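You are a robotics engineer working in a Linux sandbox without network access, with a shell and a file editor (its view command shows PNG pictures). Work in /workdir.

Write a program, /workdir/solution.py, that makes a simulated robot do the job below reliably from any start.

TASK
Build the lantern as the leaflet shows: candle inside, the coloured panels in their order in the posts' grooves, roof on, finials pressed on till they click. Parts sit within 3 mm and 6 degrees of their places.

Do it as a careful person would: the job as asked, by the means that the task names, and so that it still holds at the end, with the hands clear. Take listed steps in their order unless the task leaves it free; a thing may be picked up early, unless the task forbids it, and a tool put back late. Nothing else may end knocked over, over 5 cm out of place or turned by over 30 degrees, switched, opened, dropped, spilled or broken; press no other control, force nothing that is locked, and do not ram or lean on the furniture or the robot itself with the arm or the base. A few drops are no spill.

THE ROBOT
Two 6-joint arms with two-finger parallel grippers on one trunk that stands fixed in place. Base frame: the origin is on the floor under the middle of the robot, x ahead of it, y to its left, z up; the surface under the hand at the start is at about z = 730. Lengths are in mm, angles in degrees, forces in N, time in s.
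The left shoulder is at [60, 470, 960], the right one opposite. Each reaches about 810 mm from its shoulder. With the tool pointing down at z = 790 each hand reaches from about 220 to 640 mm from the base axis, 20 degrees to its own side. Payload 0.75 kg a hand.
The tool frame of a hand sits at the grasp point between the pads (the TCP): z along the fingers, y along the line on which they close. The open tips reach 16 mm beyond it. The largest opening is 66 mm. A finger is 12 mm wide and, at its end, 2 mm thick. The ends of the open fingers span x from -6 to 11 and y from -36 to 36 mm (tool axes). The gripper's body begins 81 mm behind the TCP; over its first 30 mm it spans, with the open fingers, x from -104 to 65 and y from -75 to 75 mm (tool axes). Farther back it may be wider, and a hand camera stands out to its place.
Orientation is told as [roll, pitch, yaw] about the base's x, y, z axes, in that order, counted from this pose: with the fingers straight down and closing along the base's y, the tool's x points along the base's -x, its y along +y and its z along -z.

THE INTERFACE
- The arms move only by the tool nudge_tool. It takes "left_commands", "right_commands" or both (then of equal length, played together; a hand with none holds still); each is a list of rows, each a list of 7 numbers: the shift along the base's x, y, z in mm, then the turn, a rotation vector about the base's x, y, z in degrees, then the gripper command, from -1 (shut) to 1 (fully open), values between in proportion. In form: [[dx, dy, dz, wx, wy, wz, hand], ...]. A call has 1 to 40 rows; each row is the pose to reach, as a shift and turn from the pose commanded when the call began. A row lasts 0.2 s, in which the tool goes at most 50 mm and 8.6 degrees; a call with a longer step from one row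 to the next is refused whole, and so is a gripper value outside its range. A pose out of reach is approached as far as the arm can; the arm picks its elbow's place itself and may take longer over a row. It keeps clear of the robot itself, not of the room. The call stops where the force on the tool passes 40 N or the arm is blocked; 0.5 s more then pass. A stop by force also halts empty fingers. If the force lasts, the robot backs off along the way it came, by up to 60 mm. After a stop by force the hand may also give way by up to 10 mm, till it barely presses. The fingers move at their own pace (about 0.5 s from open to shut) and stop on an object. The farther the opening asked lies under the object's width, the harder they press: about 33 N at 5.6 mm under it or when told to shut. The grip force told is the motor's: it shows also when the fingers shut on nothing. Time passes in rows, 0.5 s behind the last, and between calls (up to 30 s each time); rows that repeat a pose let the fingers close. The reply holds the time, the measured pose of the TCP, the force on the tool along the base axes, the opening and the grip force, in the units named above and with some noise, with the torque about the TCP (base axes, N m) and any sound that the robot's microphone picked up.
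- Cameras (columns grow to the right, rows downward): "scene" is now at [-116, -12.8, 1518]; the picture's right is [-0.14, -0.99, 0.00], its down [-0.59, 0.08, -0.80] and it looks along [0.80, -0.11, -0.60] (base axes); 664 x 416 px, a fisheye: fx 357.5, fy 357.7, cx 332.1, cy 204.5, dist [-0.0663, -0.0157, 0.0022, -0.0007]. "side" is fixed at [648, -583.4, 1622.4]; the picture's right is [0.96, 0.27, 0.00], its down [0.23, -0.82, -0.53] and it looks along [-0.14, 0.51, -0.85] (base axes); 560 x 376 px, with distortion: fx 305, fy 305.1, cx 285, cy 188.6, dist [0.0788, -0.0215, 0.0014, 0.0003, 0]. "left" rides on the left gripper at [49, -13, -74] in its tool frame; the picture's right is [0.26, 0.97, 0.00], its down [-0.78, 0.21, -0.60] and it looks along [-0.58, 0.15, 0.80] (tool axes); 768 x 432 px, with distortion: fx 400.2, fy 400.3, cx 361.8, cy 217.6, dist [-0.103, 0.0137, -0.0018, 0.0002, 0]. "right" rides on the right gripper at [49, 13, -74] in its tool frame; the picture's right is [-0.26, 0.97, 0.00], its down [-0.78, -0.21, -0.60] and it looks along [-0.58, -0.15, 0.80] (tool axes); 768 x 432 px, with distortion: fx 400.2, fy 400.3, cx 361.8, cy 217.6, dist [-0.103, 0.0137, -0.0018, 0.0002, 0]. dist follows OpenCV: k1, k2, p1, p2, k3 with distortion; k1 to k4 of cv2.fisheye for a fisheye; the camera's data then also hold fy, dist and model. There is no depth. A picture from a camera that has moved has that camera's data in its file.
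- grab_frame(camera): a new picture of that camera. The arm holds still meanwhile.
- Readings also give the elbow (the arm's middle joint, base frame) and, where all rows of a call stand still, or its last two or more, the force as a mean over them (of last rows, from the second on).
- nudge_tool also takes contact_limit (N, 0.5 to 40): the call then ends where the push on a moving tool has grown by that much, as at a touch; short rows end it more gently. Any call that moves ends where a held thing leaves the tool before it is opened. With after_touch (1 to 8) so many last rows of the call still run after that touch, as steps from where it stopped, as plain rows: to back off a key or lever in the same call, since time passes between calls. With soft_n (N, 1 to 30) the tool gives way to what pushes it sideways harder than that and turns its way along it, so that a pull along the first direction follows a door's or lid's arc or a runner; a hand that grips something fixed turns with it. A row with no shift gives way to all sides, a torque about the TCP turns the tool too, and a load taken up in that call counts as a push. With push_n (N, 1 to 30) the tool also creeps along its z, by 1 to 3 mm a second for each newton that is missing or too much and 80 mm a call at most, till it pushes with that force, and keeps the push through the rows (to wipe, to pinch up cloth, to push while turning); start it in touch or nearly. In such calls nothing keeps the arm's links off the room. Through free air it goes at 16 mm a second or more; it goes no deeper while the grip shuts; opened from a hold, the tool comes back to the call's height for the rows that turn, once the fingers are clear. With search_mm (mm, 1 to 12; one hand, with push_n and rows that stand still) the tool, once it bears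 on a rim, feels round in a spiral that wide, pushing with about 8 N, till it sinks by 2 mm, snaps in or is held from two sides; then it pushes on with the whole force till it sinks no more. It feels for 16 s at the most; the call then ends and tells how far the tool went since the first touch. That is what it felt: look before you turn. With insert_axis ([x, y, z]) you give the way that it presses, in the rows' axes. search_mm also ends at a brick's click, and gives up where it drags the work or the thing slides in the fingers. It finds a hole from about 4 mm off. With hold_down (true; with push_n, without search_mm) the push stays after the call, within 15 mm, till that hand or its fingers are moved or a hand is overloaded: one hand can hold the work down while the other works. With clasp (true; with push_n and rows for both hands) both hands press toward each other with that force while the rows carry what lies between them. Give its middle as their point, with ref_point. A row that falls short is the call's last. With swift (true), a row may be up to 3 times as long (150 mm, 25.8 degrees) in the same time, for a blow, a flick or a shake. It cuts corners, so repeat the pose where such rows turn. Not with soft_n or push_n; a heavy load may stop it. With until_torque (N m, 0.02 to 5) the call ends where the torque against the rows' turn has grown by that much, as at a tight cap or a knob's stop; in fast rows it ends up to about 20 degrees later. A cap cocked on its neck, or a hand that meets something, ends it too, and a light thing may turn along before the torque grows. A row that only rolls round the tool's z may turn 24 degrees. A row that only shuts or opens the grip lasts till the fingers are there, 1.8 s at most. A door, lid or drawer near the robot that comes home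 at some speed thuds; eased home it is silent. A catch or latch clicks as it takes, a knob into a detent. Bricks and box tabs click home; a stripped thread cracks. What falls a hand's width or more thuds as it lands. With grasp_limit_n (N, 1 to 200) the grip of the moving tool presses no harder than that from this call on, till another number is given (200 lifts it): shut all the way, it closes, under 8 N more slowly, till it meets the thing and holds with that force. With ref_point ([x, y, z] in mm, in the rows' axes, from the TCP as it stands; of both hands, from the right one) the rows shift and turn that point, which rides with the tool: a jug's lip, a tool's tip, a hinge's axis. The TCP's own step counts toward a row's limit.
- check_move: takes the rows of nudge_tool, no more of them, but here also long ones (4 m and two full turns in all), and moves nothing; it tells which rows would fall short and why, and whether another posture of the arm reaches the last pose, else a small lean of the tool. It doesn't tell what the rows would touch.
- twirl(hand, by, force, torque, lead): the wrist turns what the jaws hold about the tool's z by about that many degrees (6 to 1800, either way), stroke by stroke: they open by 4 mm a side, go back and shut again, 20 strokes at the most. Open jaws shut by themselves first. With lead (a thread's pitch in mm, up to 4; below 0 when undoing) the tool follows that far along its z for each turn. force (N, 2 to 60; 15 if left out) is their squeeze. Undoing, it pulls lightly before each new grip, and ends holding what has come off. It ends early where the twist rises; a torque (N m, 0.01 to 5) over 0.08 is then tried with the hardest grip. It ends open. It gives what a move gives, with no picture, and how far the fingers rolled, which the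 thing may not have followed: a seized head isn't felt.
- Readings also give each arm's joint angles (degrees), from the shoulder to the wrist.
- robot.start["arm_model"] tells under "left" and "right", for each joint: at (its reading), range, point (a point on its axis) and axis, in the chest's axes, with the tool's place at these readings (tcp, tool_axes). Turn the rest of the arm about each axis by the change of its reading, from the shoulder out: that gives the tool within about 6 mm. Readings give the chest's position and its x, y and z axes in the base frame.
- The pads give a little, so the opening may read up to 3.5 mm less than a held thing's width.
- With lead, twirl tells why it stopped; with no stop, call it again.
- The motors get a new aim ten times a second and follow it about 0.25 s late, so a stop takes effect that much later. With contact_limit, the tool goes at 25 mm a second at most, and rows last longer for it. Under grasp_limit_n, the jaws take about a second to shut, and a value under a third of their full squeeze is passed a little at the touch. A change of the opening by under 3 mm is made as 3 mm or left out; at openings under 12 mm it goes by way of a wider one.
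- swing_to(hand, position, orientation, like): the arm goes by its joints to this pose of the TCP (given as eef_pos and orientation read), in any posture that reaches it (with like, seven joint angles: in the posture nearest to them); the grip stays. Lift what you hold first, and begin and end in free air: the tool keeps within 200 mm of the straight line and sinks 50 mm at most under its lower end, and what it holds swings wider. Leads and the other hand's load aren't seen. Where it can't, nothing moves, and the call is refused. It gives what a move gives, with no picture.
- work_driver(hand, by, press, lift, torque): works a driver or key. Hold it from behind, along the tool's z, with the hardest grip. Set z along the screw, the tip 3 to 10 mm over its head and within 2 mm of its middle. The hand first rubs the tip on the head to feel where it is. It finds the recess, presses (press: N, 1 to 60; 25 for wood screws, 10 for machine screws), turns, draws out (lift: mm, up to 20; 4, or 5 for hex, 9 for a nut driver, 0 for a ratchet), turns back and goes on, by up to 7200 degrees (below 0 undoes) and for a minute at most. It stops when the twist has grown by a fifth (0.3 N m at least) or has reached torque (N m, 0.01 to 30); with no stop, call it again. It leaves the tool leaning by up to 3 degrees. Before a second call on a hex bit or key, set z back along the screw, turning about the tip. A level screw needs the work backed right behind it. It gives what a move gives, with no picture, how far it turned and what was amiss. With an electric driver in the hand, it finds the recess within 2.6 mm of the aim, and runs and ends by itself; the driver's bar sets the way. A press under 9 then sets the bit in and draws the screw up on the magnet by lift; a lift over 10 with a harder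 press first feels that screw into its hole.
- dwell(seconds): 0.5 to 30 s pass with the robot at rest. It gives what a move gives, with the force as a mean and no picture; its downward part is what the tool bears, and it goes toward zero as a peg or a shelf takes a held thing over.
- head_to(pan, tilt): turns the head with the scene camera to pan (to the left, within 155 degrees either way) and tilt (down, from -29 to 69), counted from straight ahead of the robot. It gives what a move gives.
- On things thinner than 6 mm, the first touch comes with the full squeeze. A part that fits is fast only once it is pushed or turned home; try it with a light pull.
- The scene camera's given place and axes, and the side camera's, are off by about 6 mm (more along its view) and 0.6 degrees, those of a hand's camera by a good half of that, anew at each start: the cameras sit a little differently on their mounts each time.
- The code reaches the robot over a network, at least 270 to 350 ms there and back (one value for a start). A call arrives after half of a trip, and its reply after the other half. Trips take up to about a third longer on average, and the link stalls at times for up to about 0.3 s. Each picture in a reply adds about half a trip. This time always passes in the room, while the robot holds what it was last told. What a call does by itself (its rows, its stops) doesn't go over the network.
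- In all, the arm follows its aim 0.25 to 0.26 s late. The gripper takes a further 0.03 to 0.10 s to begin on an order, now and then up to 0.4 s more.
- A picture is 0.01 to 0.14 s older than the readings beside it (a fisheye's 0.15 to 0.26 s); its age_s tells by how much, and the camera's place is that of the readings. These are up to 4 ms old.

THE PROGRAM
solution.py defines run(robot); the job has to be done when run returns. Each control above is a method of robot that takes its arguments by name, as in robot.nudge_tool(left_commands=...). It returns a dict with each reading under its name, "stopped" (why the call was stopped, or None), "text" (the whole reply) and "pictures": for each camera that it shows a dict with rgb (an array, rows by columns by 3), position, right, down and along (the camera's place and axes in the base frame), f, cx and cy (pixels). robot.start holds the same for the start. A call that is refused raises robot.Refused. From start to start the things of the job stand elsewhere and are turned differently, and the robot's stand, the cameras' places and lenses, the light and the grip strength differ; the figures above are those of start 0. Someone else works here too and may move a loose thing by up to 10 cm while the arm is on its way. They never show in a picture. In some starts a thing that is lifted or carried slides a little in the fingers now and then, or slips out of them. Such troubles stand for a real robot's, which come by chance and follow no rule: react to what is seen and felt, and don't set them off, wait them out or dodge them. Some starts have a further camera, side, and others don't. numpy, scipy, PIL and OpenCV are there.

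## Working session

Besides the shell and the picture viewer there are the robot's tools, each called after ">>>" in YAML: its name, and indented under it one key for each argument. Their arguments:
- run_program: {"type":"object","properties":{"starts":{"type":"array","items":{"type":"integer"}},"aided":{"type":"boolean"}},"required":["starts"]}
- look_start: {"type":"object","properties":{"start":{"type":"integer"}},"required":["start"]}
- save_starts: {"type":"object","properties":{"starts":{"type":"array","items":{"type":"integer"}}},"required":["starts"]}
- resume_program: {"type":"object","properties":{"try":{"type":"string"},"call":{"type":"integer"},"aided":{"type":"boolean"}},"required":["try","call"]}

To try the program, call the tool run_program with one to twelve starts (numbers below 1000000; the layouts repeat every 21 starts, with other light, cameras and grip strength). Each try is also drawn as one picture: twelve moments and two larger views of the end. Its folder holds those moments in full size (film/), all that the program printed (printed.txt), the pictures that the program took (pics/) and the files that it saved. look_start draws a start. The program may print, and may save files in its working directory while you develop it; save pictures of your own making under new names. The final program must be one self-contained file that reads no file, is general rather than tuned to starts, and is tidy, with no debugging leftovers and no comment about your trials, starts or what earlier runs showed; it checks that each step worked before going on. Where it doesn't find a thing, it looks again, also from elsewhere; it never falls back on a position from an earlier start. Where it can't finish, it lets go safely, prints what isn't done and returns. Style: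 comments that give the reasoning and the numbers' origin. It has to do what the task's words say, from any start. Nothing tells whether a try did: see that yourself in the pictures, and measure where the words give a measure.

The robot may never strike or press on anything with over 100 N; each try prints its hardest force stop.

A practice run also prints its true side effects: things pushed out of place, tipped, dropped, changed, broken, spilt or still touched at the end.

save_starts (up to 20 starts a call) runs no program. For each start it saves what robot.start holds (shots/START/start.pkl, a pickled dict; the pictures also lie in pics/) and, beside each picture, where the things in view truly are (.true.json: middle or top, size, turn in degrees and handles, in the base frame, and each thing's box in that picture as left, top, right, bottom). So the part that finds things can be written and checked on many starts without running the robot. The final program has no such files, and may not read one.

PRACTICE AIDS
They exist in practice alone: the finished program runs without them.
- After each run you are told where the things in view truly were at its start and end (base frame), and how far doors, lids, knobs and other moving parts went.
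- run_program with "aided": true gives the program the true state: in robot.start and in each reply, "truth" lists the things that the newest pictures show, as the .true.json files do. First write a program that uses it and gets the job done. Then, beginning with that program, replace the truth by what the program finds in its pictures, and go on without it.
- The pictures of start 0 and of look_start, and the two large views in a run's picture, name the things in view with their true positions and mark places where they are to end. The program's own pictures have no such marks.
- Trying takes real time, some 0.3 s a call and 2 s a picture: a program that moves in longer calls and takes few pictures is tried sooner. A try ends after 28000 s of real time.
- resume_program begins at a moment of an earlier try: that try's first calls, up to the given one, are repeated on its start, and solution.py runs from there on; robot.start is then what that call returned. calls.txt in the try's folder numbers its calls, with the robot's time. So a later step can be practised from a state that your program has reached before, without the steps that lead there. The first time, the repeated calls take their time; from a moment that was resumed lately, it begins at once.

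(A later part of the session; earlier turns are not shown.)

```bash
cd /workdir && cat src/p6_skills.py
```

```text
# ---------------------------------------------------------------------------
# Taking a part and setting it in
# ---------------------------------------------------------------------------

PADS = shift(2, 0, 10)   # the fingers' faces part toward their roots, so they grip 7 mm from their ends
STANDOFF = 45            # a grasp begins, and a release ends, this far back along the fingers
CREEP = np.array([0.5, 0.1, 0.5, 0.3, 0.5, 0.1])   # how far a part slides along the pads or turns on them between looks
NUDGED = 1, 1, 0, 0, 0, 0.7   # how far the base may slide and turn at a touch
ROUND, SQUARE, FLAT = range(0, 360, 15), range(0, 360, 90), (0, 180)


class Kind:
    """How a kind of part is handled.

    width: between the pads. spots: where the pads may lie, the best first. yaws: the hand's turns there.
    feet: the points that go in first. entry: how high above its seat they meet their guides.
    slack: their play there, to each side. clear: how high the part must be to pass everything.
    margins: how much wider the fingers open, as a rule and in a tight spot; the hand strays by up to 4 mm."""

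    def __init__(self, width, spots, yaws, feet=((0, 0, 0),), entry=0, slack=0, clear=0, margins=(22, 14)):
        self.width, self.spots, self.yaws, self.feet = width, spots, yaws, np.array(feet, float)
        self.entry, self.slack, self.clear = entry, slack, max(entry, clear)
        self.openings = [min(width + margin, OPEN) for margin in margins]


# The base is pinched between its middle hole and one side.
BASE = Kind(53, [(0, y, 20) for y in (-40.4, 40.4)] + [(x, 0, 20) for x in (-40.4, 40.4)], SQUARE)
HOLDER = Kind(48, [(0, 0, 26)], ROUND, entry=14.2, slack=1.5)
CANDLE = Kind(38, [(0, 0, 17.5)], ROUND, entry=7.4, slack=1.2)   # 2.3 mm in the holder, which may be 1 mm off
POST = Kind(18, [(0, 0, z) for z in (80, 95, 65, 50)], SQUARE, [(0, 0, -TENON)], TENON, 0.7)
PANEL = Kind(4, [(0, 0, 97), (0, 0, 105)], FLAT, [(-PANEL_HALF, 0, 0), (PANEL_HALF, 0, 0)], POST_TOP, 1, PIN_TOP)
ROOF = Kind(22, [(0, 0, 54.5)], ROUND, [(x, y, 0) for x, y in square(PITCH)], PIN_TOP - POST_TOP, 2.5)
FINIAL = Kind(17, [(0, 0, 13)], ROUND, entry=PIN_TOP - POST_TOP - ROOF_PLATE, slack=1.6)
# A finial slides in the grip before it clicks, so it is pressed by both fingertips astride its point.
ASTRIDE = Kind(9, [(0, 0, 33)], ROUND, margins=[0])


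class Seat:
    """Where a part of this name belongs.

    ideal is its pose on the base; turns about its own axis leave it the same. The parts in the seats
    below guide it. They have play: place() follows their feet, mouth() their upper ends."""

    def __init__(self, name, base, ideal, turns, below=(), place=None, mouth=None):
        self.name, self.base, self.ideal, self.turns, self.below = name, base, ideal, turns, below
        self.place = place or (lambda: base.world() @ ideal)
        self.mouth, self.part = mouth or self.place, None

    def guides(self):
        return [self.base] + [seat.part for seat in self.below]

    def survey(self, rig, views):
        """Measure the guides. The base slides at 4 N, so it may have been pushed a centimetre or two."""
        seen = [rig.seek(views, self.base, (8, 8, 0.3, 0, 0, 4))]
        seen += [rig.seek(views, guide, 1.5 * PUSHED) for guide in self.guides()[1:]]
        if seen[0] is False and not any(seen):
            raise Missing(self.base)

    def spin(self, part):
        T = inv(self.place()) @ part.world()
        return min(self.turns, key=lambda spin: norm(untwist(turn(z=-spin) @ T)[3:]))

    def error(self, part):
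        """How far the part's middle is beside and above its place, and by what angle the part is off."""
        middle = part.shape.middle()
        T = inv(self.place() @ turn(z=self.spin(part))) @ part.world()
        off = apply(T, middle) - middle
        return norm(off[:2]), off[2], tilt(T) if self.turns == ROUND else norm(untwist(T)[3:])

    def holds(self, part):
        """The task allows 3 mm and 6 degrees. Only the candle's seat has so much play: another part
        that is all the way down, and not wholly beside its guides, is held closer than a picture tells."""
        aside, above, angle = self.error(part)
        return aside < (2.5 if part.kind is CANDLE else 4.5) and abs(above) < 2.7 and angle < 5.5

    def fill(self, part):
        part.put(self.base, self.ideal @ turn(z=self.spin(part)), SEATED)
        self.part = part


def strain(T, sign):
    """How awkward a pose is: near the end of reach, with the wrist nearly straight or much twisted."""
    q = inverse(T, sign)
    return (max(0, norm(wrist(T) - shoulder(sign)) - 560) / 30 + max(0, 35 - q[4]) / 15
            + (q[3] / 90) ** 2 + (q[5] / 150) ** 2)


def crowding(rooms, T):
    """A cost for lack of room round the hand at T and on its way there, with the widest opening that fits."""
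    for rank, room in enumerate(rooms):
        left = min(room.left(T @ shift(z=-back), floor=TABLE) for back in (0, STANDOFF / 2, STANDOFF))
        if left >= 1.5:
            return 2 * rank + max(0, 15 - left) / 10
    return np.inf


def plan_grasp(rig, part, kind, place, turns):
    """The cost, the arm, the hand's pose on the part and the part's turn at place that suit both ends best."""
    source, options = part.world(), []
    leans = range(0, 61, 5) if tilt(source) < 20 else range(-70, 71, 10)
    for (rank, spot), yaw, lean in itertools.product(enumerate(kind.spots), kind.yaws, leans):
        grasp = hand_pose(spot, yaw, lean) @ inv(PADS)
        take = source @ grasp
        # The pads must close level, and toward the part's axis.
        if abs(take[2, 1]) < 0.2 and abs(grasp[:2, 1] @ (-spot[1], spot[0])) < 1:
            options += [(abs(lean) / 25 + rank / 8 + strain(take, arm.sign), arm, grasp) for arm in rig.arms
                        if reachable(take, arm.sign) and reachable(shift(z=20) @ take, arm.sign)]
    rooms = {arm: [Room(rig, arm, opening, [part], hands=False) for opening in kind.openings] for arm in rig.arms}
    best = np.inf, None, None, None
    for cost, arm, grasp in sorted(options, key=lambda o: o[0]):
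        if cost > best[0]:
            break
        puts = [(cost + strain(shift(z=kind.clear) @ put, arm.sign), spin, put)
                for spin in turns for put in [place @ turn(z=spin) @ grasp]]
        tight = functools.cache(lambda: crowding(rooms[arm], source @ grasp))
        for total, spin, put in sorted(puts, key=lambda p: p[0]):
            if (total < best[0] and all(reachable(shift(z=up) @ put, arm.sign) for up in (0, kind.clear + 15))
                    and total + tight() < best[0]):
                best = min(best, (total + tight() + crowding(rooms[arm][:1], put), arm, grasp, spin), key=lambda b: b[0])
    return best


def reach(rig, arm, part, grasp, opening):
    """Bring the hand to grasp on the part, with a last look on the way."""
    rig.travel(arm, part.world() @ grasp @ shift(z=-STANDOFF), opening)
    part.doubt((1.5, 1.5, 0.3, 0.3, 0.3, 0.5))
    if rig.seek([rig.picture(arm)], part, (3, 3, 2, 1, 1, 2)) is False:
        raise Missing(part)
    for back, within in (STANDOFF - 10, 2), (12, 1.5), (0, 0.9):
        goal = part.world() @ grasp @ shift(z=-back)
        arm.follow(goal, 8)
        arm.settle(goal, within)
        if offset(arm.world(), goal)[2] < -5:   # the fingers have landed on something
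            draw_back(arm)
            raise Missing(part)


def draw_back(arm):
    arm.follow(arm.world() @ shift(z=-STANDOFF), 6, touching=True)


def grip(rig, arm, part, grasp):
    wide, narrow = part.kind.openings
    room = Room(rig, arm, narrow, [part], hands=False).left(part.world() @ grasp, TABLE)
    if room < 0:
        raise Trouble(f"the {part.name} stands too close to a neighbour")
    # In a tight spot the fingers pass midway between the part and its neighbours.
    reach(rig, arm, part, grasp, np.clip(room + (narrow + part.kind.width) / 2, narrow, wide))
    local = inv(arm.world()) @ part.world()
    arm.open(0)
    # The pads turn the part's faces onto theirs and centre it.
    local = PADS @ turn(*np.cross((local @ grasp)[:3, 1], (0, 1, 0)) / DEG) @ inv(PADS) @ local
    local = shift(y=-(local @ grasp @ PADS)[1, 3]) @ local
    part.put(arm, local, (1.5, 0.5, 1.5, 1, 1.5, 0.5), inv(local) @ PADS)
    check_grip(arm, part)


def check_grip(arm, part):
    # The pads give, so the opening reads up to 3.5 mm under the width.
    if not max(part.kind.width - 3.7, 1) < arm.opening < part.kind.width + 4:
        raise Dropped(part)


def let_go(arm, part, parent=None, fall=0):
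    """Open the fingers and draw them back; the part is then expected so much lower."""
    arm.follow(arm.world(), touching=True)   # takes the load off, so that the hand doesn't jump
    rest = shift(z=-fall) @ part.world()
    part.put(parent, inv(parent.world()) @ rest if parent else rest, (1, 1, 1.5 + fall / 3, 1.5, 1.5, 1.5))
    arm.open(part.kind.openings[0] - 4)
    draw_back(arm)


def press(rig, finial):
    """Push a finial down till it is heard to click, or the robot stops at its 40 N."""
    _, arm, grasp, _ = plan_grasp(rig, finial, ASTRIDE, finial.world(), [0])
    if not arm:
        raise Trouble("no hand can press the finial")
    rig.rest(rig.other(arm))
    clicks = rig.clicks
    reach(rig, arm, finial, grasp, ASTRIDE.width)
    spot = (finial.world() @ grasp @ PADS)[:3, 3]
    for _ in range(25):
        off = spot - (arm.world() @ PADS)[:3, 3]
        if rig.clicks > clicks or off[2] > 12 or norm(off[:2]) > 5:
            break   # done, or the fingers are not on it
        # The arm gives about a millimetre for each newton, and not straight up. The loose posts would
        # lean with it, so the fingers are steered back over the pin at each step.
        if not arm.send([shift(*0.6 * off[:2], -4) @ arm.command()]):
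            break
    arm.follow(arm.world(), touching=True)
    arm.open(FINIAL.width + 10)   # the point may have wedged the fingers apart, so that they grip the bulb
    draw_back(arm)


class Fitting:
    """One hand sets the part that it holds into its seat, while the other one watches."""

    def __init__(self, rig, arm, part, seat, spin):
        self.rig, self.arm, self.part, self.seat, self.spin = rig, arm, part, seat, spin
        self.kind, self.observer = part.kind, rig.other(arm)
        self.target, self.source, self.taken = seat.mouth, part.world(), part.local()
        # A turn is worth mending when it takes up half of the feet's play.
        self.angle = min(1.2, 0.45 * self.kind.slack / (norm(self.kind.feet[0, :2]) + 1) / DEG)

    def held(self):
        return self.part.parent is self.arm

    def askew(self):
        """Whether the part has turned far in the fingers, and stands well enough by itself to be taken anew."""
        return self.kind not in (POST, PANEL) and tilt(inv(self.taken) @ self.part.local()) > 15

    def goal(self, up=0):
        return shift(z=up) @ self.target() @ turn(z=self.spin)

    def tool(self, up):
        return self.goal(up) @ inv(self.part.local())

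    def feet(self):
        """How far each foot is from its place in the seat."""
        return apply(self.part.world(), self.kind.feet) - apply(self.goal(), self.kind.feet)

    def height(self):
        return self.feet()[:, 2].max()

    def aside(self):
        return norm(self.feet()[:, :2], axis=1).max()

    def watch(self, marks, across=None):
        """Bring the free hand, on its own side, to where it sees these points, if may be across this heading."""
        sign = self.observer.sign

        def liking(yaw):
            wish = abs(yaw + 50 * sign) / 60 if across is None else 3 * abs(np.cos((yaw - across) * DEG))
            return wish + max(0, abs(yaw + 85 * sign) - 55) / 5

        self.rig.face(self.observer, marks, 230, 25, liking, [self.part, self.seat.base])

    def watch_mouth(self, across=None):
        self.watch(np.vstack([apply(self.goal(self.kind.entry + up), self.kind.feet + aside)
                              for up in (3, 15) for aside in 6 * circle(4)]), across)

    def watch_pane(self):
        """Edge on, or behind its neighbour, a panel shows too little to be steered or judged."""
        marks = [(x, 0, z) for x in (-30, 0, 30) for z in (10, 50, 90)]
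        self.watch(apply(self.goal(), marks), heading(self.goal()[:3, 0]))

    def disturb(self, pushing):
        """Allow for a touch: the part slides in the fingers, the base on the table, the guides in their seats."""
        self.part.doubt(2.8 * CREEP, inv(self.part.local()) @ PADS)
        self.seat.base.doubt(NUDGED)
        for guide in self.seat.guides()[1:]:
            guide.jostle()
            if not pushing:
                guide.right_itself()

    def look(self):
        """Measure the part against its guides."""
        rig, part, pads = self.rig, self.part, inv(self.part.local()) @ PADS
        check_grip(self.arm, part)
        part.doubt(CREEP, pads)
        # A hand sees its own panel only edge on.
        views = [rig.picture(arm) for arm in (self.observer, self.arm)[:1 if self.kind is PANEL else 2]]
        self.seat.survey(rig, views)
        if not any(rig.seek(views, part, k * np.array((5, 0.5, 5, 2, 6, 1)), pads) for k in (1, 2)):
            raise Trouble(f"the {part.name} is not seen in the fingers")

    def steer(self, down, line=None):
        """One step onto the upright line through the seat, or another pose, and down. Tells how far down it got."""
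        error, before = offset(self.part.world(), self.goal() if line is None else line), self.height()
        error[2] = -down
        self.arm.correct(error, (self.arm.read @ self.part.local())[:3, 3], self.angle)
        went = before - self.height()
        if went > 0.7 * down > 0:
            self.arm.hang()
        return went

    def aim(self, up):
        """Steer till the feet are over their places, at this height."""
        for _ in range(12):
            above = self.height() - up
            if self.aside() < 0.55 * self.kind.slack and above < 1:
                break
            self.steer(np.clip(above, -1, max(1.5, above / 2)))

    def lift(self):
        """Straight up, out of the rack or the lantern, in steps, since the arm strays on a long move."""
        check_grip(self.arm, self.part)
        start = self.part.world()
        rise = self.source[2, 3] + 32 - start[2, 3]
        if self.aside() < 60:
            rise = self.kind.clear + 10 - self.feet()[:, 2].min()
        for _ in range(20):
            if rise > 3:
                rise += self.steer(-min(rise, 12), start)
        check_grip(self.arm, self.part)

    def put_back(self):
        """Return the part to where it stood."""
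        tool = self.source @ inv(self.part.local())
        self.rig.travel(self.arm, shift(z=30) @ tool)
        for up in 15, 2:
            self.arm.follow(shift(z=up) @ tool, 4)
            self.arm.settle(shift(z=up) @ tool)
        let_go(self.arm, self.part)

    def hover(self):
        """Come to 4 mm above everything, always from above, so that the joints' friction is known."""
        up = self.kind.clear
        self.arm.follow(self.tool(up + 10), 5)
        self.arm.settle(self.goal(up + 10), 1.5, tip=self.part.local())
        self.arm.follow(self.tool(up + 4), 3)
        self.look()

    def rub(self):
        """Spirals on the rim, each centred anew, since the soft wrist lets the tenon drift."""
        for radius in 2, 3, 3, 4:
            if self.height() < self.kind.entry - 2.5:
                break
            centre = shift(*-self.feet()[0, :2], -0.5) @ self.arm.command()
            self.arm.send([shift(*radius * (1 - k / 20) * circle(8)[k % 8]) @ centre for k in range(21)])

    def peck(self, level):
        """Aim, go down till the feet are past this height or bear a few newtons, and tell which."""
        self.aim(level + 2.5)
        stride, unspent = min(3, level / 5), 0   # short enough not to hit the bottom of a shallow seat
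        while unspent < 4 and self.height() > level - 4:
            unspent += stride - min(self.steer(stride), stride)
        if self.kind is POST:
            self.rub()
        if level == self.kind.entry:
            self.disturb(pushing=True)
        self.look()
        return self.height() < level - 2 and self.aside() < 4

    def enter(self):
        """Get the feet into their guides; those of a panel have to pass between the pins first."""
        kind, self.target = self.kind, self.seat.mouth
        self.rig.travel(self.arm, self.tool(kind.clear + 20))
        self.watch_mouth()
        for attempt in range(6):
            # The pictures may err the same way each time, so later attempts are aimed round what they tell.
            wide = shift(*1.3 * (attempt > 1) * circle(4)[attempt % 4])
            self.target = lambda: wide @ self.seat.mouth()
            self.disturb(pushing=False)
            self.look()
            self.hover()
            # A picture tells little along its line of sight; one across it mends that.
            self.watch_mouth(across=heading(self.observer.world()[:3, 0]))
            self.look()
            if all(self.peck(level) for level in sorted({kind.clear, kind.entry}, reverse=True)):
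                return
            if self.askew():
                break
            self.lift()
        raise Trouble(f"the {self.part.name} did not go in")

    def slide(self, level):
        """Down the seat's own line to this height; following a post that gives way would push it over."""
        self.target, looked, unspent = self.seat.place, self.height(), 0
        for _ in range(50):
            if self.height() <= level or unspent >= 10:
                break
            stride = np.clip(self.height() / 3, 3, 9)
            stalled = self.steer(stride) < 0.35 * stride
            # A joint's friction also swallows a step now and then, but reads under 2 N upward.
            unspent = stalled * (unspent + stride * (1 if self.arm.force[2] > 2 else 0.5))
            if stalled or looked - self.height() > 25:
                self.disturb(pushing=True)
                self.look()
                looked = self.height()
        if self.height() > max(level, self.kind.entry / 2):
            raise Trouble(f"the {self.part.name} sticks")

    def lower(self):
        """Take the part down and let it go. That is done too if it sticks more than half way in:
        pulling would take its guides along, while unloaded it slides home or can be taken anew."""
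        if self.kind is PANEL:
            self.slide(self.kind.entry - 25)
            self.watch_pane()
            self.look()
            self.slide(9)   # it slides the rest by itself; a push near the posts' feet would tilt them far
        elif self.kind is CANDLE:
            self.aim(4)   # it falls the rest; a fingertip that got between it and the cup would wedge there
        else:
            self.slide(4)
            if self.kind is HOLDER:   # it has play, and is to stand in the middle
                self.look()
                self.aim(1.5)
            elif self.height() <= 4:
                self.steer(self.height() + 2)
        let_go(self.arm, self.part, self.seat.base, max(self.height(), 0))
        self.seat.base.doubt(NUDGED)
        for guide in self.seat.guides()[1:]:
            guide.right_itself()

    def sits(self, arm):
        """Whether this hand's camera shows the part in its seat; None if it doesn't show the part."""
        views = [self.rig.picture(arm)]
        self.seat.survey(self.rig, views)
        if not self.rig.seek(views, self.part, np.full(6, 3)):
            return None
        # A picture tells little along its line of sight, but nothing sinks below its seat.
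        if -6 < (above := self.seat.error(self.part)[1]) < 0:
            _, J, spread = self.rig.belief.relative(self.seat.base, self.part)
            correction = -above * spread[2] / (spread[2, 2] + 0.3)
            self.rig.belief.update(J, spread, correction, np.diag([0, 0, 1 / 0.3, 0, 0, 0]))
        return self.seat.holds(self.part)

    def check(self):
        """Whether the part sits right, with a second look from close by before that is denied."""
        if self.sits(self.observer):
            return True
        self.rig.rest(self.observer)
        # The first look may have been mistaken, so the seat is kept within the doubt.
        self.part.doubt(2 + np.abs(untwist(inv(self.part.world()) @ self.goal())) / 2)
        self.rig.face(self.arm, self.part.at(*self.part.shape.middle()), 220, 15,
                      lambda yaw: abs(yaw + 45 * self.arm.sign) / 30, [self.part])
        if (sits := self.sits(self.arm)) is None:
            raise Missing(self.part)
        return sits
```

```bash
cd /workdir && cat src/p4_belief.py
```

```text
# ---------------------------------------------------------------------------
# What is believed about arms, cameras and parts: one Kalman filter over all
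# their errors, so that every picture of a part also calibrates the arm.
# ---------------------------------------------------------------------------

class Belief:
    def __init__(self):
        self.x, self.P = np.zeros(0), np.zeros((0, 0))

    def add(self, sigmas):
        """New unknowns with these standard deviations; returns their numbers."""
        slots = len(self.x) + np.arange(len(sigmas))
        self.x, self.P = np.pad(self.x, (0, len(slots))), np.pad(self.P, (0, len(slots)))
        self.fade(slots, 0, sigmas)
        return slots

    def fade(self, slots, keep, sigmas):
        """Keep a share of what is known about the slots, and add fresh doubt."""
        self.x[slots] *= keep
        self.P[slots] *= keep
        self.P[:, slots] *= keep
        self.P[slots, slots] += np.square(sigmas)

    def relative(self, a, b):
        """The pose of frame b in frame a, its Jacobian over the unknowns, and its covariance."""
        T, J = inv(a.world()) @ b.world(), np.zeros((6, len(self.x)))
        for i in set(a.chain()) | set(b.chain()):
            self.x[i] += 1e-3
            J[:, i] = untwist(inv(T) @ inv(a.world()) @ b.world()) * 1e3
            self.x[i] -= 1e-3
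        return T, J, J @ self.P @ J.T + 1e-6 * np.eye(6)

    def update(self, J, spread, correction, information):
        """Take in a fit that moved a relative pose by correction."""
        PJ = self.P @ J.T
        self.x += PJ @ np.linalg.solve(spread, correction)
        self.P -= PJ @ np.linalg.solve(np.eye(6) + information @ spread, information) @ PJ.T
        self.P = (self.P + self.P.T) / 2


class Frame:
    """A pose on a parent frame (None: the robot's base frame), with an unknown error."""

    def __init__(self, belief, parent=None, nominal=None, sigmas=(0,) * 6):
        self.belief, self.parent = belief, parent
        self.nominal = np.eye(4) if nominal is None else nominal
        self.slots = belief.add(sigmas)

    def local(self):
        return self.nominal @ twist(self.belief.x[self.slots])

    def world(self):
        return self.parent.world() @ self.local() if self.parent else self.local()

    def chain(self):
        return [*self.slots, *(self.parent.chain() if self.parent else ())]

    def put(self, parent, local, sigmas, about=np.eye(4)):
        """Start afresh from this pose on this parent."""
        self.parent, self.nominal = parent, local
        self.belief.fade(self.slots, 0, np.zeros(6))
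        self.doubt(sigmas, about)

    def doubt(self, sigmas, about=np.eye(4)):
        self.belief.P[np.ix_(self.slots, self.slots)] += covariance(sigmas, about)

    def spin(self, angle):
        """Turn the frame about its own z, and keep what is known of its errors."""
        belief, slots, R = self.belief, self.slots, turn(z=angle)
        A = block_diag(R[:3, :3], R[:3, :3])
        belief.x[slots] = belief.x[slots] @ A
        belief.P[:, slots] = belief.P[:, slots] @ A
        belief.P[slots] = A.T @ belief.P[slots]
        self.nominal = self.nominal @ R


# The play of a part in its seat, as standard deviations. Its weight keeps it upright, unless it is pushed.
SEATED, PUSHED = np.array([0.6, 0.6, 0.3, 0.25, 0.25, 2]), np.array([0.6, 0.6, 0.3, 1.3, 1.3, 2])


class Part(Frame):
    def __init__(self, belief, name, kind, shape):
        super().__init__(belief)
        self.name, self.kind, self.shape = name, kind, shape
        self.lost = True
        self.searches = 0     # how often it has been sought
        self.fallen = False   # whether it may lie any way up
        self.guessed = True   # whether its turn is; that of a post doesn't show from afar

    def known(self):
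        """Whether its place is known, and that of the part it sits on."""
        return not (self.lost or isinstance(self.parent, Part) and self.parent.lost)

    def at(self, x=0, y=0, z=0):
        return apply(self.world(), (x, y, z))

    def jostle(self):
        """A touch may have moved it in its seat, though never far from there."""
        self.belief.fade(self.slots, 0.85, np.sqrt(1 - 0.85 ** 2) * PUSHED)

    def right_itself(self):
        self.belief.fade(self.slots[3:5], 0, SEATED[3:5])


# ---------------------------------------------------------------------------
# The arms
# ---------------------------------------------------------------------------

# Half the dead band that friction gives each joint, from slow sweeps to and fro.
# Taken a fifth too small, since too much makes corrections overshoot.
PLAY = np.array([0.14, 0.95, 0.2, 0.04, 0.1, 0.12])
# The shoulder hangs under its command, in step with its lever; fitted to long moves.
SAG = np.array([0, 1.7, 0, 0, 0, 0])
# How the true pose differs from the one read: the joints' zeros, their flex under the
# hand's weight, a fixed rest, and a rest that wanders as the arm moves.
ZEROS, FLEX = (1.5, 1.5, 1.5, 4, 2, 3), (0, 0.3, 0.3, 0.5, 0.5, 0)
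FIXED, WANDER = (3, 3, 3, 0.7, 0.7, 0.7), np.array([0.7, 0.7, 0.7, 0.2, 0.2, 0.2])
EYE = np.array([48.5, -12.9, -74])    # the left camera on its tool, from its pictures' data; the right mirrors it
MOUNT = 3, 3, 3.5, 0.35, 0.35, 0.35   # how far a hand camera may sit off that, as the task gives it
OPEN = 66


class Arm(Frame):
    def __init__(self, rig, side):
        super().__init__(rig.belief, sigmas=(*ZEROS, *FLEX, *FIXED, *WANDER))
        self.rig, self.side, self.sign = rig, side, 1 if side == "left" else -1
        self.q = None
        self.refresh()
        self.aim = self.q.copy()    # the joint angles last commanded
        self.lag = np.zeros(6)      # where each joint stands in its dead band
        self.grip = 1.0
        told = View(rig.reply["pictures"][side]).told
        self.camera = Frame(rig.belief, self, pose((inv(self.read) @ told)[:3, :3], EYE * (1, self.sign, 1)), MOUNT)
        # The readings lie a millimetre or two off the camera's data, always the same way in the base frame.
        self.bias = shift(*offset(told, self.read @ self.camera.nominal)[:3])
        self.mounted = False        # whether the camera's place has been measured against the fingers

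    def refresh(self, read=None):
        reply, before = self.rig.reply, self.q
        R = Rotation.from_euler("xyz", reply[self.side + "_orientation"], degrees=True).as_matrix()
        self.read = pose(R, reply[self.side + "_eef_pos"]) @ DOWN if read is None else read
        self.opening, self.force = reply[self.side + "_opening"], np.array(reply[self.side + "_contact_force"])
        self.q = inverse(self.read, self.sign)
        self.levers = levers(self.q, self.sign)
        if before is not None:
            self.lag = np.clip(self.lag - (self.q - before), -PLAY, PLAY)   # resting joints creep toward their commands
            keep = np.exp(-norm(self.q - before) / 30)
            self.belief.fade(self.slots[18:], keep, WANDER * np.sqrt(1 - keep ** 2))

    def truly(self, q, loads):
        x = self.belief.x[self.slots]
        return moved(forward(q + x[:6] + x[6:12] * loads, self.sign)[0], x[12:18] + x[18:])

    def local(self):
        return self.truly(self.q, self.levers)

    def to_read(self, goal):
        """The pose that will be read when the tool truly is at goal."""
        T = goal
        for _ in range(4):
            q = inverse(T, self.sign)
            T = forward(q, self.sign)[0] @ inv(self.truly(q, levers(q, self.sign))) @ goal
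        return T

    def command(self):
        return forward(self.aim, self.sign)[0]

    def send(self, aims, again=2):
        """Command these poses in turn, in rows that keep under the limits of 50 mm and 8.6 degrees.

        Tells whether all were carried out."""
        poses = [self.command()]
        for T in aims:
            last = poses[-1]
            d = offset(last, T)
            n = int(max(norm(d[:3]) / 45, norm(d[3:]) / 8)) + 1
            poses += [moved(last, d * (k + 1) / n) for k in range(n)]
        for k in range(0, len(poses) - 1, 40):
            rows = [[*map(float, offset(poses[k], T)), self.grip] for T in poses[k + 1:k + 41]]
            self.rig.call("nudge_tool", **{self.side + "_commands": rows})
            self.aim = inverse(poses[k + len(rows)], self.sign)
            if stopped := self.rig.reply["stopped"]:
                self.aim, self.lag = self.q.copy(), np.zeros(6)
                # Fingers that only leaned on a thing are also stopped when it leaves them; they go on.
                harmless = "left the tool" in stopped and not self.rig.borne(self)
                rest = poses[np.argmin([norm(offset(self.read, T)) for T in poses]):]
                return harmless and again > 0 and self.send(rest, again - 1)
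            if any("out of reach" in reading for reading in self.rig.reply):   # the call ended at that row
                self.hang()
                return False
        return True

    def aim_for(self, q, lag):
        return q + SAG * levers(q, self.sign) + lag

    def hang(self):
        """The robot doesn't tell its command, but while nothing holds the hand up, that follows from the reading."""
        self.aim = self.aim_for(self.q, self.lag)

    def drive(self, path, touching=False):
        """Go through these joint angles, one a row, each joint's command leading by its dead band.

        If the hand touches something, the first row takes the load off."""
        if not touching:
            self.hang()
        lag, aims = self.lag, []
        for k, (a, b) in enumerate(zip([self.q] + path, path)):
            lag = np.clip(lag + (b - a) / 0.1 * PLAY, -PLAY, PLAY)
            aims += [self.aim_for(a, lag)] * (k == 0) + [self.aim_for(b, lag)]
        if not self.send([forward(q, self.sign)[0] for q in aims]):
            raise Trouble(f"the {self.side} arm fell short ({self.rig.reply['stopped'] or 'out of reach'})")
        self.lag = lag

    def follow(self, goal, speed=10, touching=False):
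        """Go straight to this true pose, speed mm a row."""
        self.drive([inverse(T, self.sign) for T in tween(self.read, self.to_read(goal), speed)], touching)

    def step(self, d):
        """Shift and turn the command by d, and keep track of the dead bands."""
        q, aim, lag = self.q, self.aim, self.lag
        if self.send(tween(self.command(), moved(self.command(), d), 5)):
            went = self.q - q
            lag = np.clip(lag + self.aim - aim - went, -PLAY, PLAY)
            self.lag = np.where(np.abs(went) > 0.25, np.sign(went) * PLAY, lag)

    def correct(self, error, point=None, slack=0.6):
        """One step that moves a point riding with the tool by error, a few mm or degrees.

        Turns come in jumps of half a degree, so the tool is only turned when it is off by slack."""
        J, at_point = jacobian(self.q, self.sign), jacobian(self.q, self.sign, point)
        for axes in 3, 6:
            d = np.zeros(6)
            for _ in range(150):
                push = self.lag + np.linalg.solve(J, d)
                rest = error - at_point @ (push - np.clip(push, -PLAY, PLAY))
                d[:axes] += 0.5 * rest[:axes]
            if norm(rest[3:]) < slack and norm(rest[:3]) < 0.3:
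                break
        # The dead bands make 20 mm at most; near full stretch the sum above may run away.
        self.step(d if norm(d - error) < 30 else error)

    def settle(self, goal, within=1.0, tip=np.eye(4)):
        """Correct by the readings till the frame tip of the tool is at goal, or something holds it up."""
        for _ in range(5):
            error = offset(self.world() @ tip, goal)
            landed = error[2] < -3 and self.force[2] > 10   # friction alone reads less than that upward
            if landed or norm(error[:3]) < within and norm(error[3:]) < 0.8:
                break
            self.correct(error, (self.read @ tip)[:3, 3], 0.8)

    def open(self, width):
        self.grip = float(np.clip(2 * width / OPEN - 1, -1, 1))
        self.send([self.command()] * 2)


def tween(A, B, speed):
    """Poses on the straight way after A up to B, about speed mm apart."""
    d = offset(A, B)
    n = int(max(norm(d[:3]), 4 * norm(d[3:])) / speed) + 1
    return [moved(A, d * (k + 1) / n) for k in range(n)]
```

```bash
cd /workdir && cat src/p8_job.py src/p7_search.py
```

```text
# ---------------------------------------------------------------------------
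# The job
# ---------------------------------------------------------------------------

SITE = 315, -12   # here both hands reach all of the lantern from above, well clear of the deck


def lantern(base):
    """The seats in the leaflet's order. The base's -x side, toward the robot, is the front."""
    def level(p):
        return pose(base.world()[:3, :3], p)

    def post(x, y):
        # Its grooves face the two neighbouring posts.
        return Seat("post", base, shift(x, y, BASE_TOP) @ turn(z=heading((x, y)) + 135), [0])

    def panel(colour, a, b):
        def between_grooves(A, B, z=0):
            p, q = apply(A, (0, 4, z)), apply(B, (4, 0, z))
            return shift(*(p + q) / 2 - (0, 0, z)) @ turn(z=heading(q - p))
        return Seat(colour + " panel", base, between_grooves(a.ideal, b.ideal), FLAT, [a, b],
                    lambda: between_grooves(a.part.world(), b.part.world()),
                    lambda: between_grooves(a.part.world(), b.part.world(), POST_TOP))

    def finial(seat):
        up = POST_TOP + ROOF_PLATE + 1
        return Seat("finial", base, seat.ideal @ shift(z=up), ROUND, [roof, seat], lambda: level(seat.part.at(z=up)))

    holder = Seat("holder", base, shift(z=BASE_TOP - HOLDER.entry), ROUND)
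    candle = Seat("candle", base, holder.ideal @ shift(z=HOLDER_TOP - CANDLE.entry), ROUND, [holder])
    front_right, back_right, back_left, front_left = posts = [post(x, y) for x, y in square(PITCH)]
    # The leaflet reads "red in front, yellow right, green behind, blue left".
    panels = [panel("blue", front_left, back_left), panel("green", back_left, back_right),
              panel("yellow", back_right, front_right), panel("red", front_right, front_left)]
    roof = Seat("roof", base, shift(z=BASE_TOP + POST_TOP), SQUARE, posts,
                mouth=lambda: level(np.mean([s.part.at(z=PIN_TOP) for s in posts], 0) - (0, 0, ROOF.entry)))
    return [holder, candle, *posts, *panels, roof, *map(finial, posts)]


class Job:
    def __init__(self, robot):
        self.rig = rig = Rig(robot)
        kit = [("base", BASE, base_shape()), ("roof", ROOF, roof_shape()), ("holder", HOLDER, holder_shape()),
               ("candle", CANDLE, candle_shape())]
        kit += [(colour + " panel", PANEL, panel_shape(paint))
                for colour, paint in (("red", RED), ("green", GREEN), ("blue", BLUE), ("yellow", BRASS))]
        kit += 4 * [("post", POST, post_shape())] + 4 * [("finial", FINIAL, finial_shape())]
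        rig.parts = [Part(rig.belief, *item) for item in kit]
        self.base = rig.parts[0]
        self.seats = lantern(self.base)
        self.at_site = False
        self.fitting = None   # the part that is being set in
        self.latest = None    # the one set in last

    def loose(self):
        return [p for p in self.rig.parts[1:] if all(seat.part is not p for seat in self.seats)]

    def next_step(self):
        finials = [seat.part for seat in self.seats if seat.part and seat.part.kind is FINIAL]
        empty = [seat for seat in self.seats if not seat.part]
        if not self.at_site:
            return self.fetch_base
        if self.rig.clicks < len(finials):
            return functools.partial(self.press_home, finials)
        if self.fitting:
            return self.set_in
        if empty:   # like parts may go in any order
            return functools.partial(self.take, [seat for seat in empty if seat.name == empty[0].name])
        return None

    def build(self):
        """Work till all is done, till one step has failed too often, or till four times the usual moves are spent."""
        failures, trouble = 0, None
        while (step := self.next_step()) and failures < 8 and self.rig.calls < 3500:
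            try:
                if trouble:
                    self.recover(trouble)
                    step = self.next_step()
                trouble, done = None, self.progress()
                step()
                failures *= self.progress() <= done
            except (Trouble, self.rig.robot.Refused) as new:
                print("Trouble:", new)
                failures, trouble = failures + 1, new

    def progress(self):
        return self.at_site + sum(bool(seat.part) for seat in self.seats) + self.rig.clicks

    def locate(self, parts):
        """Make sure that the places of these parts are known, and of all others if they can be found."""
        if any(part.lost for part in parts):
            find(self.rig, sorted(self.rig.parts, key=lambda part: part not in parts))
        for part in parts:
            if part.lost:
                raise Trouble(f"the {part.name} is nowhere to be seen")

    def inspect(self, arm, part, yaw, distance=200, lean=15):
        """Look at a part and its neighbours from close by."""
        rig = self.rig
        rig.face(arm, part.at(*part.shape.middle()), distance, lean, lambda y: abs(y - yaw) / 30, [part])
        view = rig.picture(arm)

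        def seek(p):   # a panel may tip by 8 degrees in the slot of its rack
            return rig.seek([view], p, (5, 5, 3, 4 if p.kind is PANEL else 1, 1, 4))

        seen = rig.see(view, part)
        for other in sorted(self.loose(), key=lambda p: norm(p.at() - arm.camera.world()[:3, 3])):
            if other is not part and other.known() and not other.guessed and norm(other.at() - part.at()) < 100:
                seek(other)
        if not (seen or seek(part)):   # a neighbour may have hidden more of it than was thought
            raise Missing(part)

    def fetch_base(self):
        """Slide the base to the site, unless it is there. Two looks with each hand also calibrate the arms."""
        rig, base = self.rig, self.base
        self.locate([base])
        goal = shift(*SITE, base.at()[2])
        if norm(offset(base.world(), goal) * (1, 1, 0, 0, 0, 3)) < 30:
            for arm in rig.right, rig.left:
                self.inspect(arm, base, -30 * arm.sign, 240, 10)
                self.inspect(arm, base, -80 * arm.sign, 200, 20)
                rig.rest(arm)
            self.at_site = True
            return
        _, arm, grasp, _ = plan_grasp(rig, base, BASE, goal, [0])
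        if not arm:
            raise Trouble("no hand reaches the base")
        self.inspect(arm, base, -15 * arm.sign, 260, 10)
        self.inspect(arm, base, -45 * arm.sign, 210, 10)
        start = base.world()
        grip(rig, arm, base, grasp)
        corner = shift(x=SITE[0] - start[0, 3]) @ start   # out from between the trays first
        for T in tween(start, corner, 50) + tween(corner, goal, 50):
            arm.follow(T @ inv(base.local()), 10)
            check_grip(arm, base)
        let_go(arm, base)
        flat = shift(*base.at()[:2], goal[2, 3]) @ turn(z=heading(base.world()[:3, 0]))
        base.put(None, flat, (4, 4, 0.5, 0.2, 0.2, 3))

    def plan(self, parts, seats):
        """The easiest move of those that leave the other like parts a good way into the other seats."""
        plans = [[plan_grasp(self.rig, p, p.kind, s.place(), s.turns) for s in seats] for p in parts]
        costs = np.array([[min(plan[0], 20) for plan in row] for row in plans])
        i, j = min(zip(*linear_sum_assignment(costs)), key=lambda ij: costs[ij])
        part, seat, (_, arm, grasp, spin) = parts[i], seats[j], plans[i][j]
        if not arm and part.kind is POST:   # set it in turned wrongly; from there it can be taken anew
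            _, arm, grasp, spin = plan_grasp(self.rig, part, POST, seat.place(), SQUARE)
        if not arm:
            raise Missing(part, "is seen where no hand can take it")
        return part, seat, arm, grasp, spin

    def take(self, seats):
        rig = self.rig
        parts = [part for part in self.loose() if part.name == seats[0].name]
        self.locate([self.base] + parts)
        for part in parts:
            if part.fallen:
                examine(rig, part)
            if part.guessed:
                read_grooves(rig, part)
        part, seat, arm, grasp, spin = self.plan(parts, seats)
        yaw = heading(-(part.world() @ grasp)[:3, 0])
        rig.rest(rig.other(arm))
        part.doubt((2, 2, 0, 0, 0, 0))   # taking a neighbour may have shifted the tray
        self.inspect(arm, part, yaw - 60 * np.sign(yaw) * (part.kind is PANEL))
        grip(rig, arm, part, grasp)
        self.fitting = Fitting(rig, arm, part, seat, spin)
        self.fitting.lift()

    def set_in(self):
        fitting = self.fitting
        self.locate([self.base])
        if fitting.held():
            fitting.enter()
            fitting.lower()
        sits, self.fitting = fitting.check(), None
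        if not sits:
            raise Trouble(f"the {fitting.part.name} does not sit right")
        fitting.seat.fill(fitting.part)
        self.latest = fitting.part
        self.rig.rest(fitting.arm, fitting.observer)

    def press_home(self, finials):
        """Press the latest finial; if no click comes, it was home already and another one has let go."""
        for finial in sorted(finials, key=lambda p: p is not self.latest):
            press(self.rig, finial)
            if self.rig.clicks >= len(finials):
                return
        raise Trouble("a finial did not click")

    def empty_hands(self):
        for arm in self.rig.arms:
            for part in self.rig.borne(arm):
                let_go(arm, part)

    def recover(self, trouble):
        """Get clear of the parts, and forget what has turned out wrong."""
        missing, fitting = getattr(trouble, "part", None), self.fitting
        if not fitting or fitting.part is missing:
            self.fitting = None
            self.empty_hands()
        elif fitting.held():
            fitting.lift()
            if fitting.askew():
                fitting.put_back()
                self.fitting = None
        if isinstance(trouble, Dropped) and missing is not self.base:
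            # It is first sought where it stood or in its seat, whichever it was nearer to.
            rests = [fitting.source, fitting.goal()] if fitting else [missing.world()]
            missing.put(None, min(rests, key=lambda T: norm(T[:2, 3] - missing.at()[:2])), np.full(6, 3))
            missing.fallen = True
        elif missing:
            missing.put(None, missing.world(), np.zeros(6))
            missing.lost = True
            missing.fallen |= missing.searches > 1 and missing is not self.base   # sought as standing, it was mistaken
            for seat in self.seats:
                if seat.part is missing:
                    seat.part = None
            if missing is self.base and not self.fitting and not self.rig.borne(missing):
                self.at_site = False

    def finish(self):
        """Leave nothing in the hands and the hands clear, and tell what is not done."""
        release = self.fitting.put_back if self.fitting and self.fitting.held() else self.empty_hands
        for step in [release] + [functools.partial(self.rig.rest, arm) for arm in self.rig.arms]:
            try:
                step()
            except (Trouble, self.rig.robot.Refused) as trouble:
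                print("Trouble:", trouble)
        undone = [f"a {seat.name} is not in place" for seat in self.seats if not seat.part]
        undone += ["not all finials have clicked"] * (self.rig.clicks < 4)
        print("Not done: " + "; ".join(undone) if undone else "The lantern is built.")


def run(robot):
    job = Job(robot)
    job.build()
    job.finish()
# ---------------------------------------------------------------------------
# Finding parts of which nothing is known
# ---------------------------------------------------------------------------

# How each kind stands when it is sought: the height of its frame above the table (a tray's floor is
# 6 mm up), the turns to try, and how far off these it may be. Those that others could pass for come first.
STANCES = {ROOF: (4, range(-45, 45, 15), (4, 4, 3, 1, 1, 6)),
           BASE: (0, range(-45, 45, 15), (4, 4, 0.5, 0.3, 0.3, 6)),
           PANEL: (4, range(0, 180, 15), (4, 4, 3, 3, 0.5, 6)),
           POST: (TENON + 7, (0, 45), (4, 4, 4, 0.7, 0.7, 15)),
           HOLDER: (4, [0], (4, 4, 3, 4, 4, 0.1)),
           CANDLE: (4, [0], (4, 4, 3, 4, 4, 0.1)),
           FINIAL: (4, [0], (4, 4, 3, 1, 1, 0.1))}
# The tilts at which a fallen part rests on two of its rims. Parts that lie otherwise can't be taken.
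TIPPED = {POST: [90], HOLDER: [55, 90], CANDLE: [90], FINIAL: [86]}


def stances(part):
    """The poses in which the part may rest over the origin."""
    height, yaws, _ = STANCES[part.kind]
    poses = [shift(z=TABLE + height) @ turn(z=yaw) for yaw in yaws]
    for angle in TIPPED.get(part.kind, []) * part.fallen:
        height = 3 - apply(turn(y=angle), part.shape.corners)[:, 2].min()
        poses += [shift(z=TABLE + height) @ turn(z=yaw) @ turn(y=angle) for yaw in ROUND]
    return poses


def leeway(part, T):
    """How far the part may be off the stance T, and about which point it turns."""
    doubts = STANCES[part.kind][2]
    if not part.fallen:
        return doubts, np.eye(4)
    # A fallen part may lean on something.
    return (4, 4, 4, 7, 6, doubts[5] / (1 if tilt(T) < 20 else 4)), shift(*part.shape.middle())


def ramp(x, low, high):
    return np.clip((x - low) / (high - low), 0, 1)


def paint_maps(colours):
    """How much each pixel looks like each paint, from -1 to 1.

    The colours are told against the table's, which cancels the light's and the camera's cast.
    The ramps lie in the gaps between the paints' colours as measured that way."""
    light, red, yellow = np.moveaxis(colours, 2, 0)
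    maps = {BRASS: ramp(yellow - red, 0.06, 0.2) * ramp(red, -0.1, 0.05),
            WOOD: ramp(red - 0.8 * yellow, 0.03, 0.13) * ramp(-red, -1.3, -1) * ramp(red, 0.05, 0.15),
            WHITE: ramp(-red - yellow, 0.09, 0.18) * ramp(light, -0.6, -0.2),
            RED: ramp(red, 0.8, 1.1),
            GREEN: ramp(-red, 0.1, 0.3) * ramp(yellow, 0.1, 0.3),
            BLUE: ramp(-yellow, 0.35, 0.5),
            PLAIN: np.full_like(light, 0.5)}
    return 2 * np.array([maps[paint] for paint in sorted(maps)]) - 1


class Search:
    """Looks for parts in one picture, among the pixels that no known thing accounts for."""

    def __init__(self, rig, view):
        self.rig, self.view, self.eye = rig, view, inv(view.camera.world())
        inside, uv = self.pixels(rig.spots + (0, 0, TABLE))
        colours = view.logs[uv[:, 1].astype(int), uv[:, 0].astype(int)]
        table = np.median(colours[colours[:, 0] > np.percentile(colours[:, 0], 80) - 0.5], 0)
        self.paints = paint_maps(view.logs - table)
        for shape, frame in rig.bodies():
            self.explain(shape, frame)
        if view.camera is rig.head and not rig.surveyed:
            # The table is the convex patch of its colour; doors and walls beyond it look like parts.
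            bare = cv2.erode((np.abs(view.logs - table) < (0.35, 0.09, 0.09)).all(2).astype(np.uint8), np.ones((5, 5)))
            edge = ConvexHull(rig.spots[inside][view.sample(bare[None], 0, uv) > 0, :2]).equations
            rig.spots, rig.surveyed = rig.spots[(rig.spots[:, :2] @ edge[:, :2].T + edge[:, 2]).max(1) < 10], True

    def pixels(self, points):
        """Which of these points the picture holds, and their pixels."""
        X = apply(self.eye, points)
        uv = self.view.pixels(X)
        inside = (X[:, 2] > 50) & (uv > 0).all(1) & (uv < self.view.size - 1).all(1)
        return inside, uv[inside]

    def render(self, shape, T):
        """A picture of the shape at T that holds 1 + its paint, and 0 beside it."""
        picture = np.zeros(self.paints.shape[1:], np.uint8)
        lumps = [(apply(self.eye @ T, corners), paint) for corners, paint in shape.lumps]
        for X, paint in sorted(lumps, key=lambda lump: -norm(lump[0].mean(0))):
            if X[:, 2].min() > 5:
                rim = cv2.convexHull(np.rint(16 * self.view.pixels(X)).astype(np.int32))
                cv2.fillConvexPoly(picture, rim, 1 + paint, shift=4)
        return picture

    def explain(self, shape, frame):
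        """A known thing's pixels count neither for nor against another part."""
        self.paints[:, self.render(shape, frame.world()) > 0] = 0

    def rate(self, shape, T, moves=np.zeros((1, 2))):
        """How well the shape at T, moved by some pixels, has its paints inside it,
        and its most telling paint not round that paint's patch (1 at best)."""
        picture = self.render(shape, T)
        patch = (picture == 1 + shape.paint).astype(np.uint8)
        if patch.sum() < 10:
            return np.full(len(moves), -1.0)
        near, far = (cv2.dilate(patch, np.ones((size, size))) for size in (3, 9))

        def sample(mask, paint=None):
            uv = cv2.findNonZero(mask)[:, 0]
            uv = uv[thinned(len(uv), 100)]
            layers = picture[uv[:, 1], uv[:, 0]] - 1 if paint is None else paint
            return self.view.sample(self.paints, layers, uv + moves[:, None])

        def agreement(values):
            return values.sum(1) / (np.abs(values).sum(1) + 0.1 * values.shape[1])

        halo = sample(far - near, shape.paint)
        spill = np.maximum(halo, 0).sum(1) / (np.abs(halo).sum(1) + 1)
        return 0.7 * agreement(sample(patch)) + 0.3 * agreement(sample(picture)) - 1.5 * spill

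    def candidates(self, shape, poses, count):
        """The best few of these poses, each tried wherever the shape's paint is near."""
        unpainted = cv2.blur(self.paints[shape.paint], (3, 3)) < 0.5
        gaps = cv2.distanceTransform(unpainted.astype(np.uint8), cv2.DIST_L2, 3)
        radius, rated = np.ptp(shape.corners, axis=0).max() / 2, []
        for T in poses:
            middles = self.rig.spots + apply(T, shape.middle())
            inside, uv = self.pixels(middles)
            scale = self.view.focal[0] / norm(apply(self.eye, middles[inside]), axis=1)
            likely = self.view.sample(gaps[None], 0, uv) < 0.7 * radius * scale
            spots, uv = self.rig.spots[inside][likely], uv[likely]
            tiles = (uv // 48) @ (1, 100)   # within a tile, the part looks much the same
            for tile in set(tiles):
                here, pixels = spots[tiles == tile], uv[tiles == tile]
                k = np.argmin(norm(pixels - pixels.mean(0), axis=1))
                scores = self.rate(shape, shift(*here[k]) @ T, pixels - pixels[k])
                rated.append((scores.max(), shift(*here[scores.argmax()]) @ T))
        return [T for score, T in sorted(rated, key=lambda r: -r[0])[:count] if score > 0]

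    def best(self, part):
        """The score of the likeliest place for the part, the shape sought, its pose at rest there, and as fitted."""
        shape = self.rig.whole_shape(part) if self.rig.borne(part) else part.shape
        self.rig.cover(self.view, part)
        options = [(-1, None, None, None)]
        for T in self.candidates(shape, stances(part), 20 if part.fallen else 5):
            fitted, _, found, _ = match(self.view, shape, self.eye @ T, covariance(*leeway(part, T)))
            options.append((self.rate(shape, inv(self.eye) @ fitted)[0] + min(found - 0.6, 0.2), shape, T, fitted))
        return max(options, key=lambda option: option[0])

    def place(self, parts):
        """Place as many of the parts as can be seen, the clearest first, since it may hide another."""
        belief = self.rig.belief
        while parts := [part for part in parts if part.lost]:
            unlike = {part.name: part for part in parts}.values()
            score, shape, rest, fitted, part = max(((*self.best(p), p) for p in unlike), key=lambda b: b[0])
            if score < 0.45:   # parts in plain sight score 0.55 or more; look-alikes and leftovers less
                break
            part.put(None, rest, *leeway(part, rest))
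            part.doubt((50, 50, 0, 0, 0, 0), pose(rest[:3, :3].T))   # where it stands is known from this picture alone
            expected, J, spread = belief.relative(self.view.camera, part)
            T, information, _ = fit(self.view, shape, fitted, expected, spread)
            belief.update(J, spread, untwist(inv(expected) @ T), information)
            part.doubt(*leeway(part, rest))   # from afar, the fit may have taken the wrong one of two close edges
            part.lost, part.guessed, self.eye = False, part.kind is POST, inv(self.view.camera.world())
            self.explain(shape, part)


def find(rig, parts):
    """Seek those of the parts that are lost: with the head's camera, and with the hands' all over the table."""
    lost = [part for part in parts if part.lost]
    if not lost:
        return
    for arm in rig.arms:   # over everything, since a lost part may stand anywhere
        rig.travel(arm, raised(arm.world(), rest_pose(arm)[2, 3], arm.sign))
        rig.rest(arm)
    spots = itertools.product((330, 530), range(-450, 451, 180), [TABLE])
    vantages = [None] + sorted(spots, key=lambda spot: norm(spot - lost[0].at()))
    # A part that was sought before may have been mistaken, so each search begins elsewhere.
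    first = max(lost[0].searches - 1, 0) % 3
    lost[0].searches += 1
    for spot in vantages[first:] + vantages[:first]:
        arm = rig.left if spot and spot[1] > 0 else rig.right
        rig.rest(*[other for other in rig.arms if other is not arm or not spot])
        if not spot:
            view = rig.overview()
        elif rig.borne(arm):
            continue
        else:
            rig.face(arm, spot, 340, 10, lambda yaw: abs(yaw + 30 * arm.sign) / 30)
            view = rig.picture(arm)
        search = Search(rig, view)
        for kind in STANCES:
            search.place([part for part in lost if part.kind is kind])
        if not any(part.lost for part in lost):
            return
    for part in lost:
        part.fallen |= part.lost


def examine(rig, part):
    """Tell from close by how a fallen part lies; from afar, that doesn't show."""
    arm = rig.left if part.at()[1] > 0 else rig.right
    rig.rest(rig.other(arm))
    wish = -arm.sign * (30 + 40 * (part.searches % 3))
    rig.face(arm, part.at(*part.shape.middle()), 220, 10, lambda yaw: abs(yaw - wish) / 30, [part])
    view, part.lost = rig.picture(arm), True
    Search(rig, view).place([part])
    # In its seat, its colours are taken for the lantern's, but its edges show. Other edges there,
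    # such as the holder's rim for the candle, can pass for 0.6 of them.
    if part.lost and not rig.see(view, part, least=0.7):
        raise Missing(part)
    part.lost = False


def stripe_misfit(view, shape, T):
    """How badly the two faces that a post at T would show agree with the picture's dark stripes.

    A groove is darker than its lands by 0.4 or more in log brightness, the grain by 0.1 at most."""
    lines, misfits = np.array([[(9.2, y, z) for z in between(10, POST_TOP, 3)] for y in (-6, 0, 6)]), []
    for face in SQUARE:
        points = apply(turn(z=face), lines)
        shown = np.all([view.shows(shape, T, line) for line in points], 0)
        if shown.sum() > 10 and abs(heading(inv(T @ turn(z=face))[:3, 3])) < 75:
            left, middle, right = view.sample(view.logs[None, ..., 0], 0, view.pixels(apply(T, points[:, shown])))
            darkness = np.minimum(np.median([left - middle, right - middle], 1), 0.4)
            misfits.append(np.abs(darkness - 0.4 * (face < 180)).max())
    return sum(misfits) + 0.3 * (2 - len(misfits))   # opposite faces differ, so two neighbouring ones tell all


def read_grooves(rig, post):
    """Find a post's turn from close by. Its grain is as strong as its corners, so every turn is tried."""
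    arm = rig.left if post.at()[1] > 0 else rig.right
    rig.rest(rig.other(arm))
    post.doubt((1, 1, 2, 0, 0, 0))
    rig.belief.fade(post.slots[5:], 0, [4])
    for wish in 50, 70, -45, 20:
        ends = [post.at(z=30), post.at(z=POST_TOP)]
        rig.face(arm, ends, 220, 25, lambda yaw: abs(yaw + wish * arm.sign) / 20, [post])
        view, fits = rig.picture(arm), []
        rig.cover(view, post)
        for angle in range(0, 360, 10):
            expected, _, spread = rig.belief.relative(view.camera, post)
            T, _, found, surprise = match(view, post.shape, expected, spread)
            score = found - stripe_misfit(view, post.shape, T) - 0.003 * surprise ** 2
            fits.append((score, angle + untwist(inv(expected) @ T)[5]))
            post.spin(10)
        score, angle = max(fits)
        if score > 0.55 and all(s < score - 0.08 for s, a in fits if np.cos((a - angle) * DEG) < np.cos(7 * DEG)):
            post.spin(angle)
            if rig.see(view, post):
                post.guessed = False
                return
    raise Missing(post)
```

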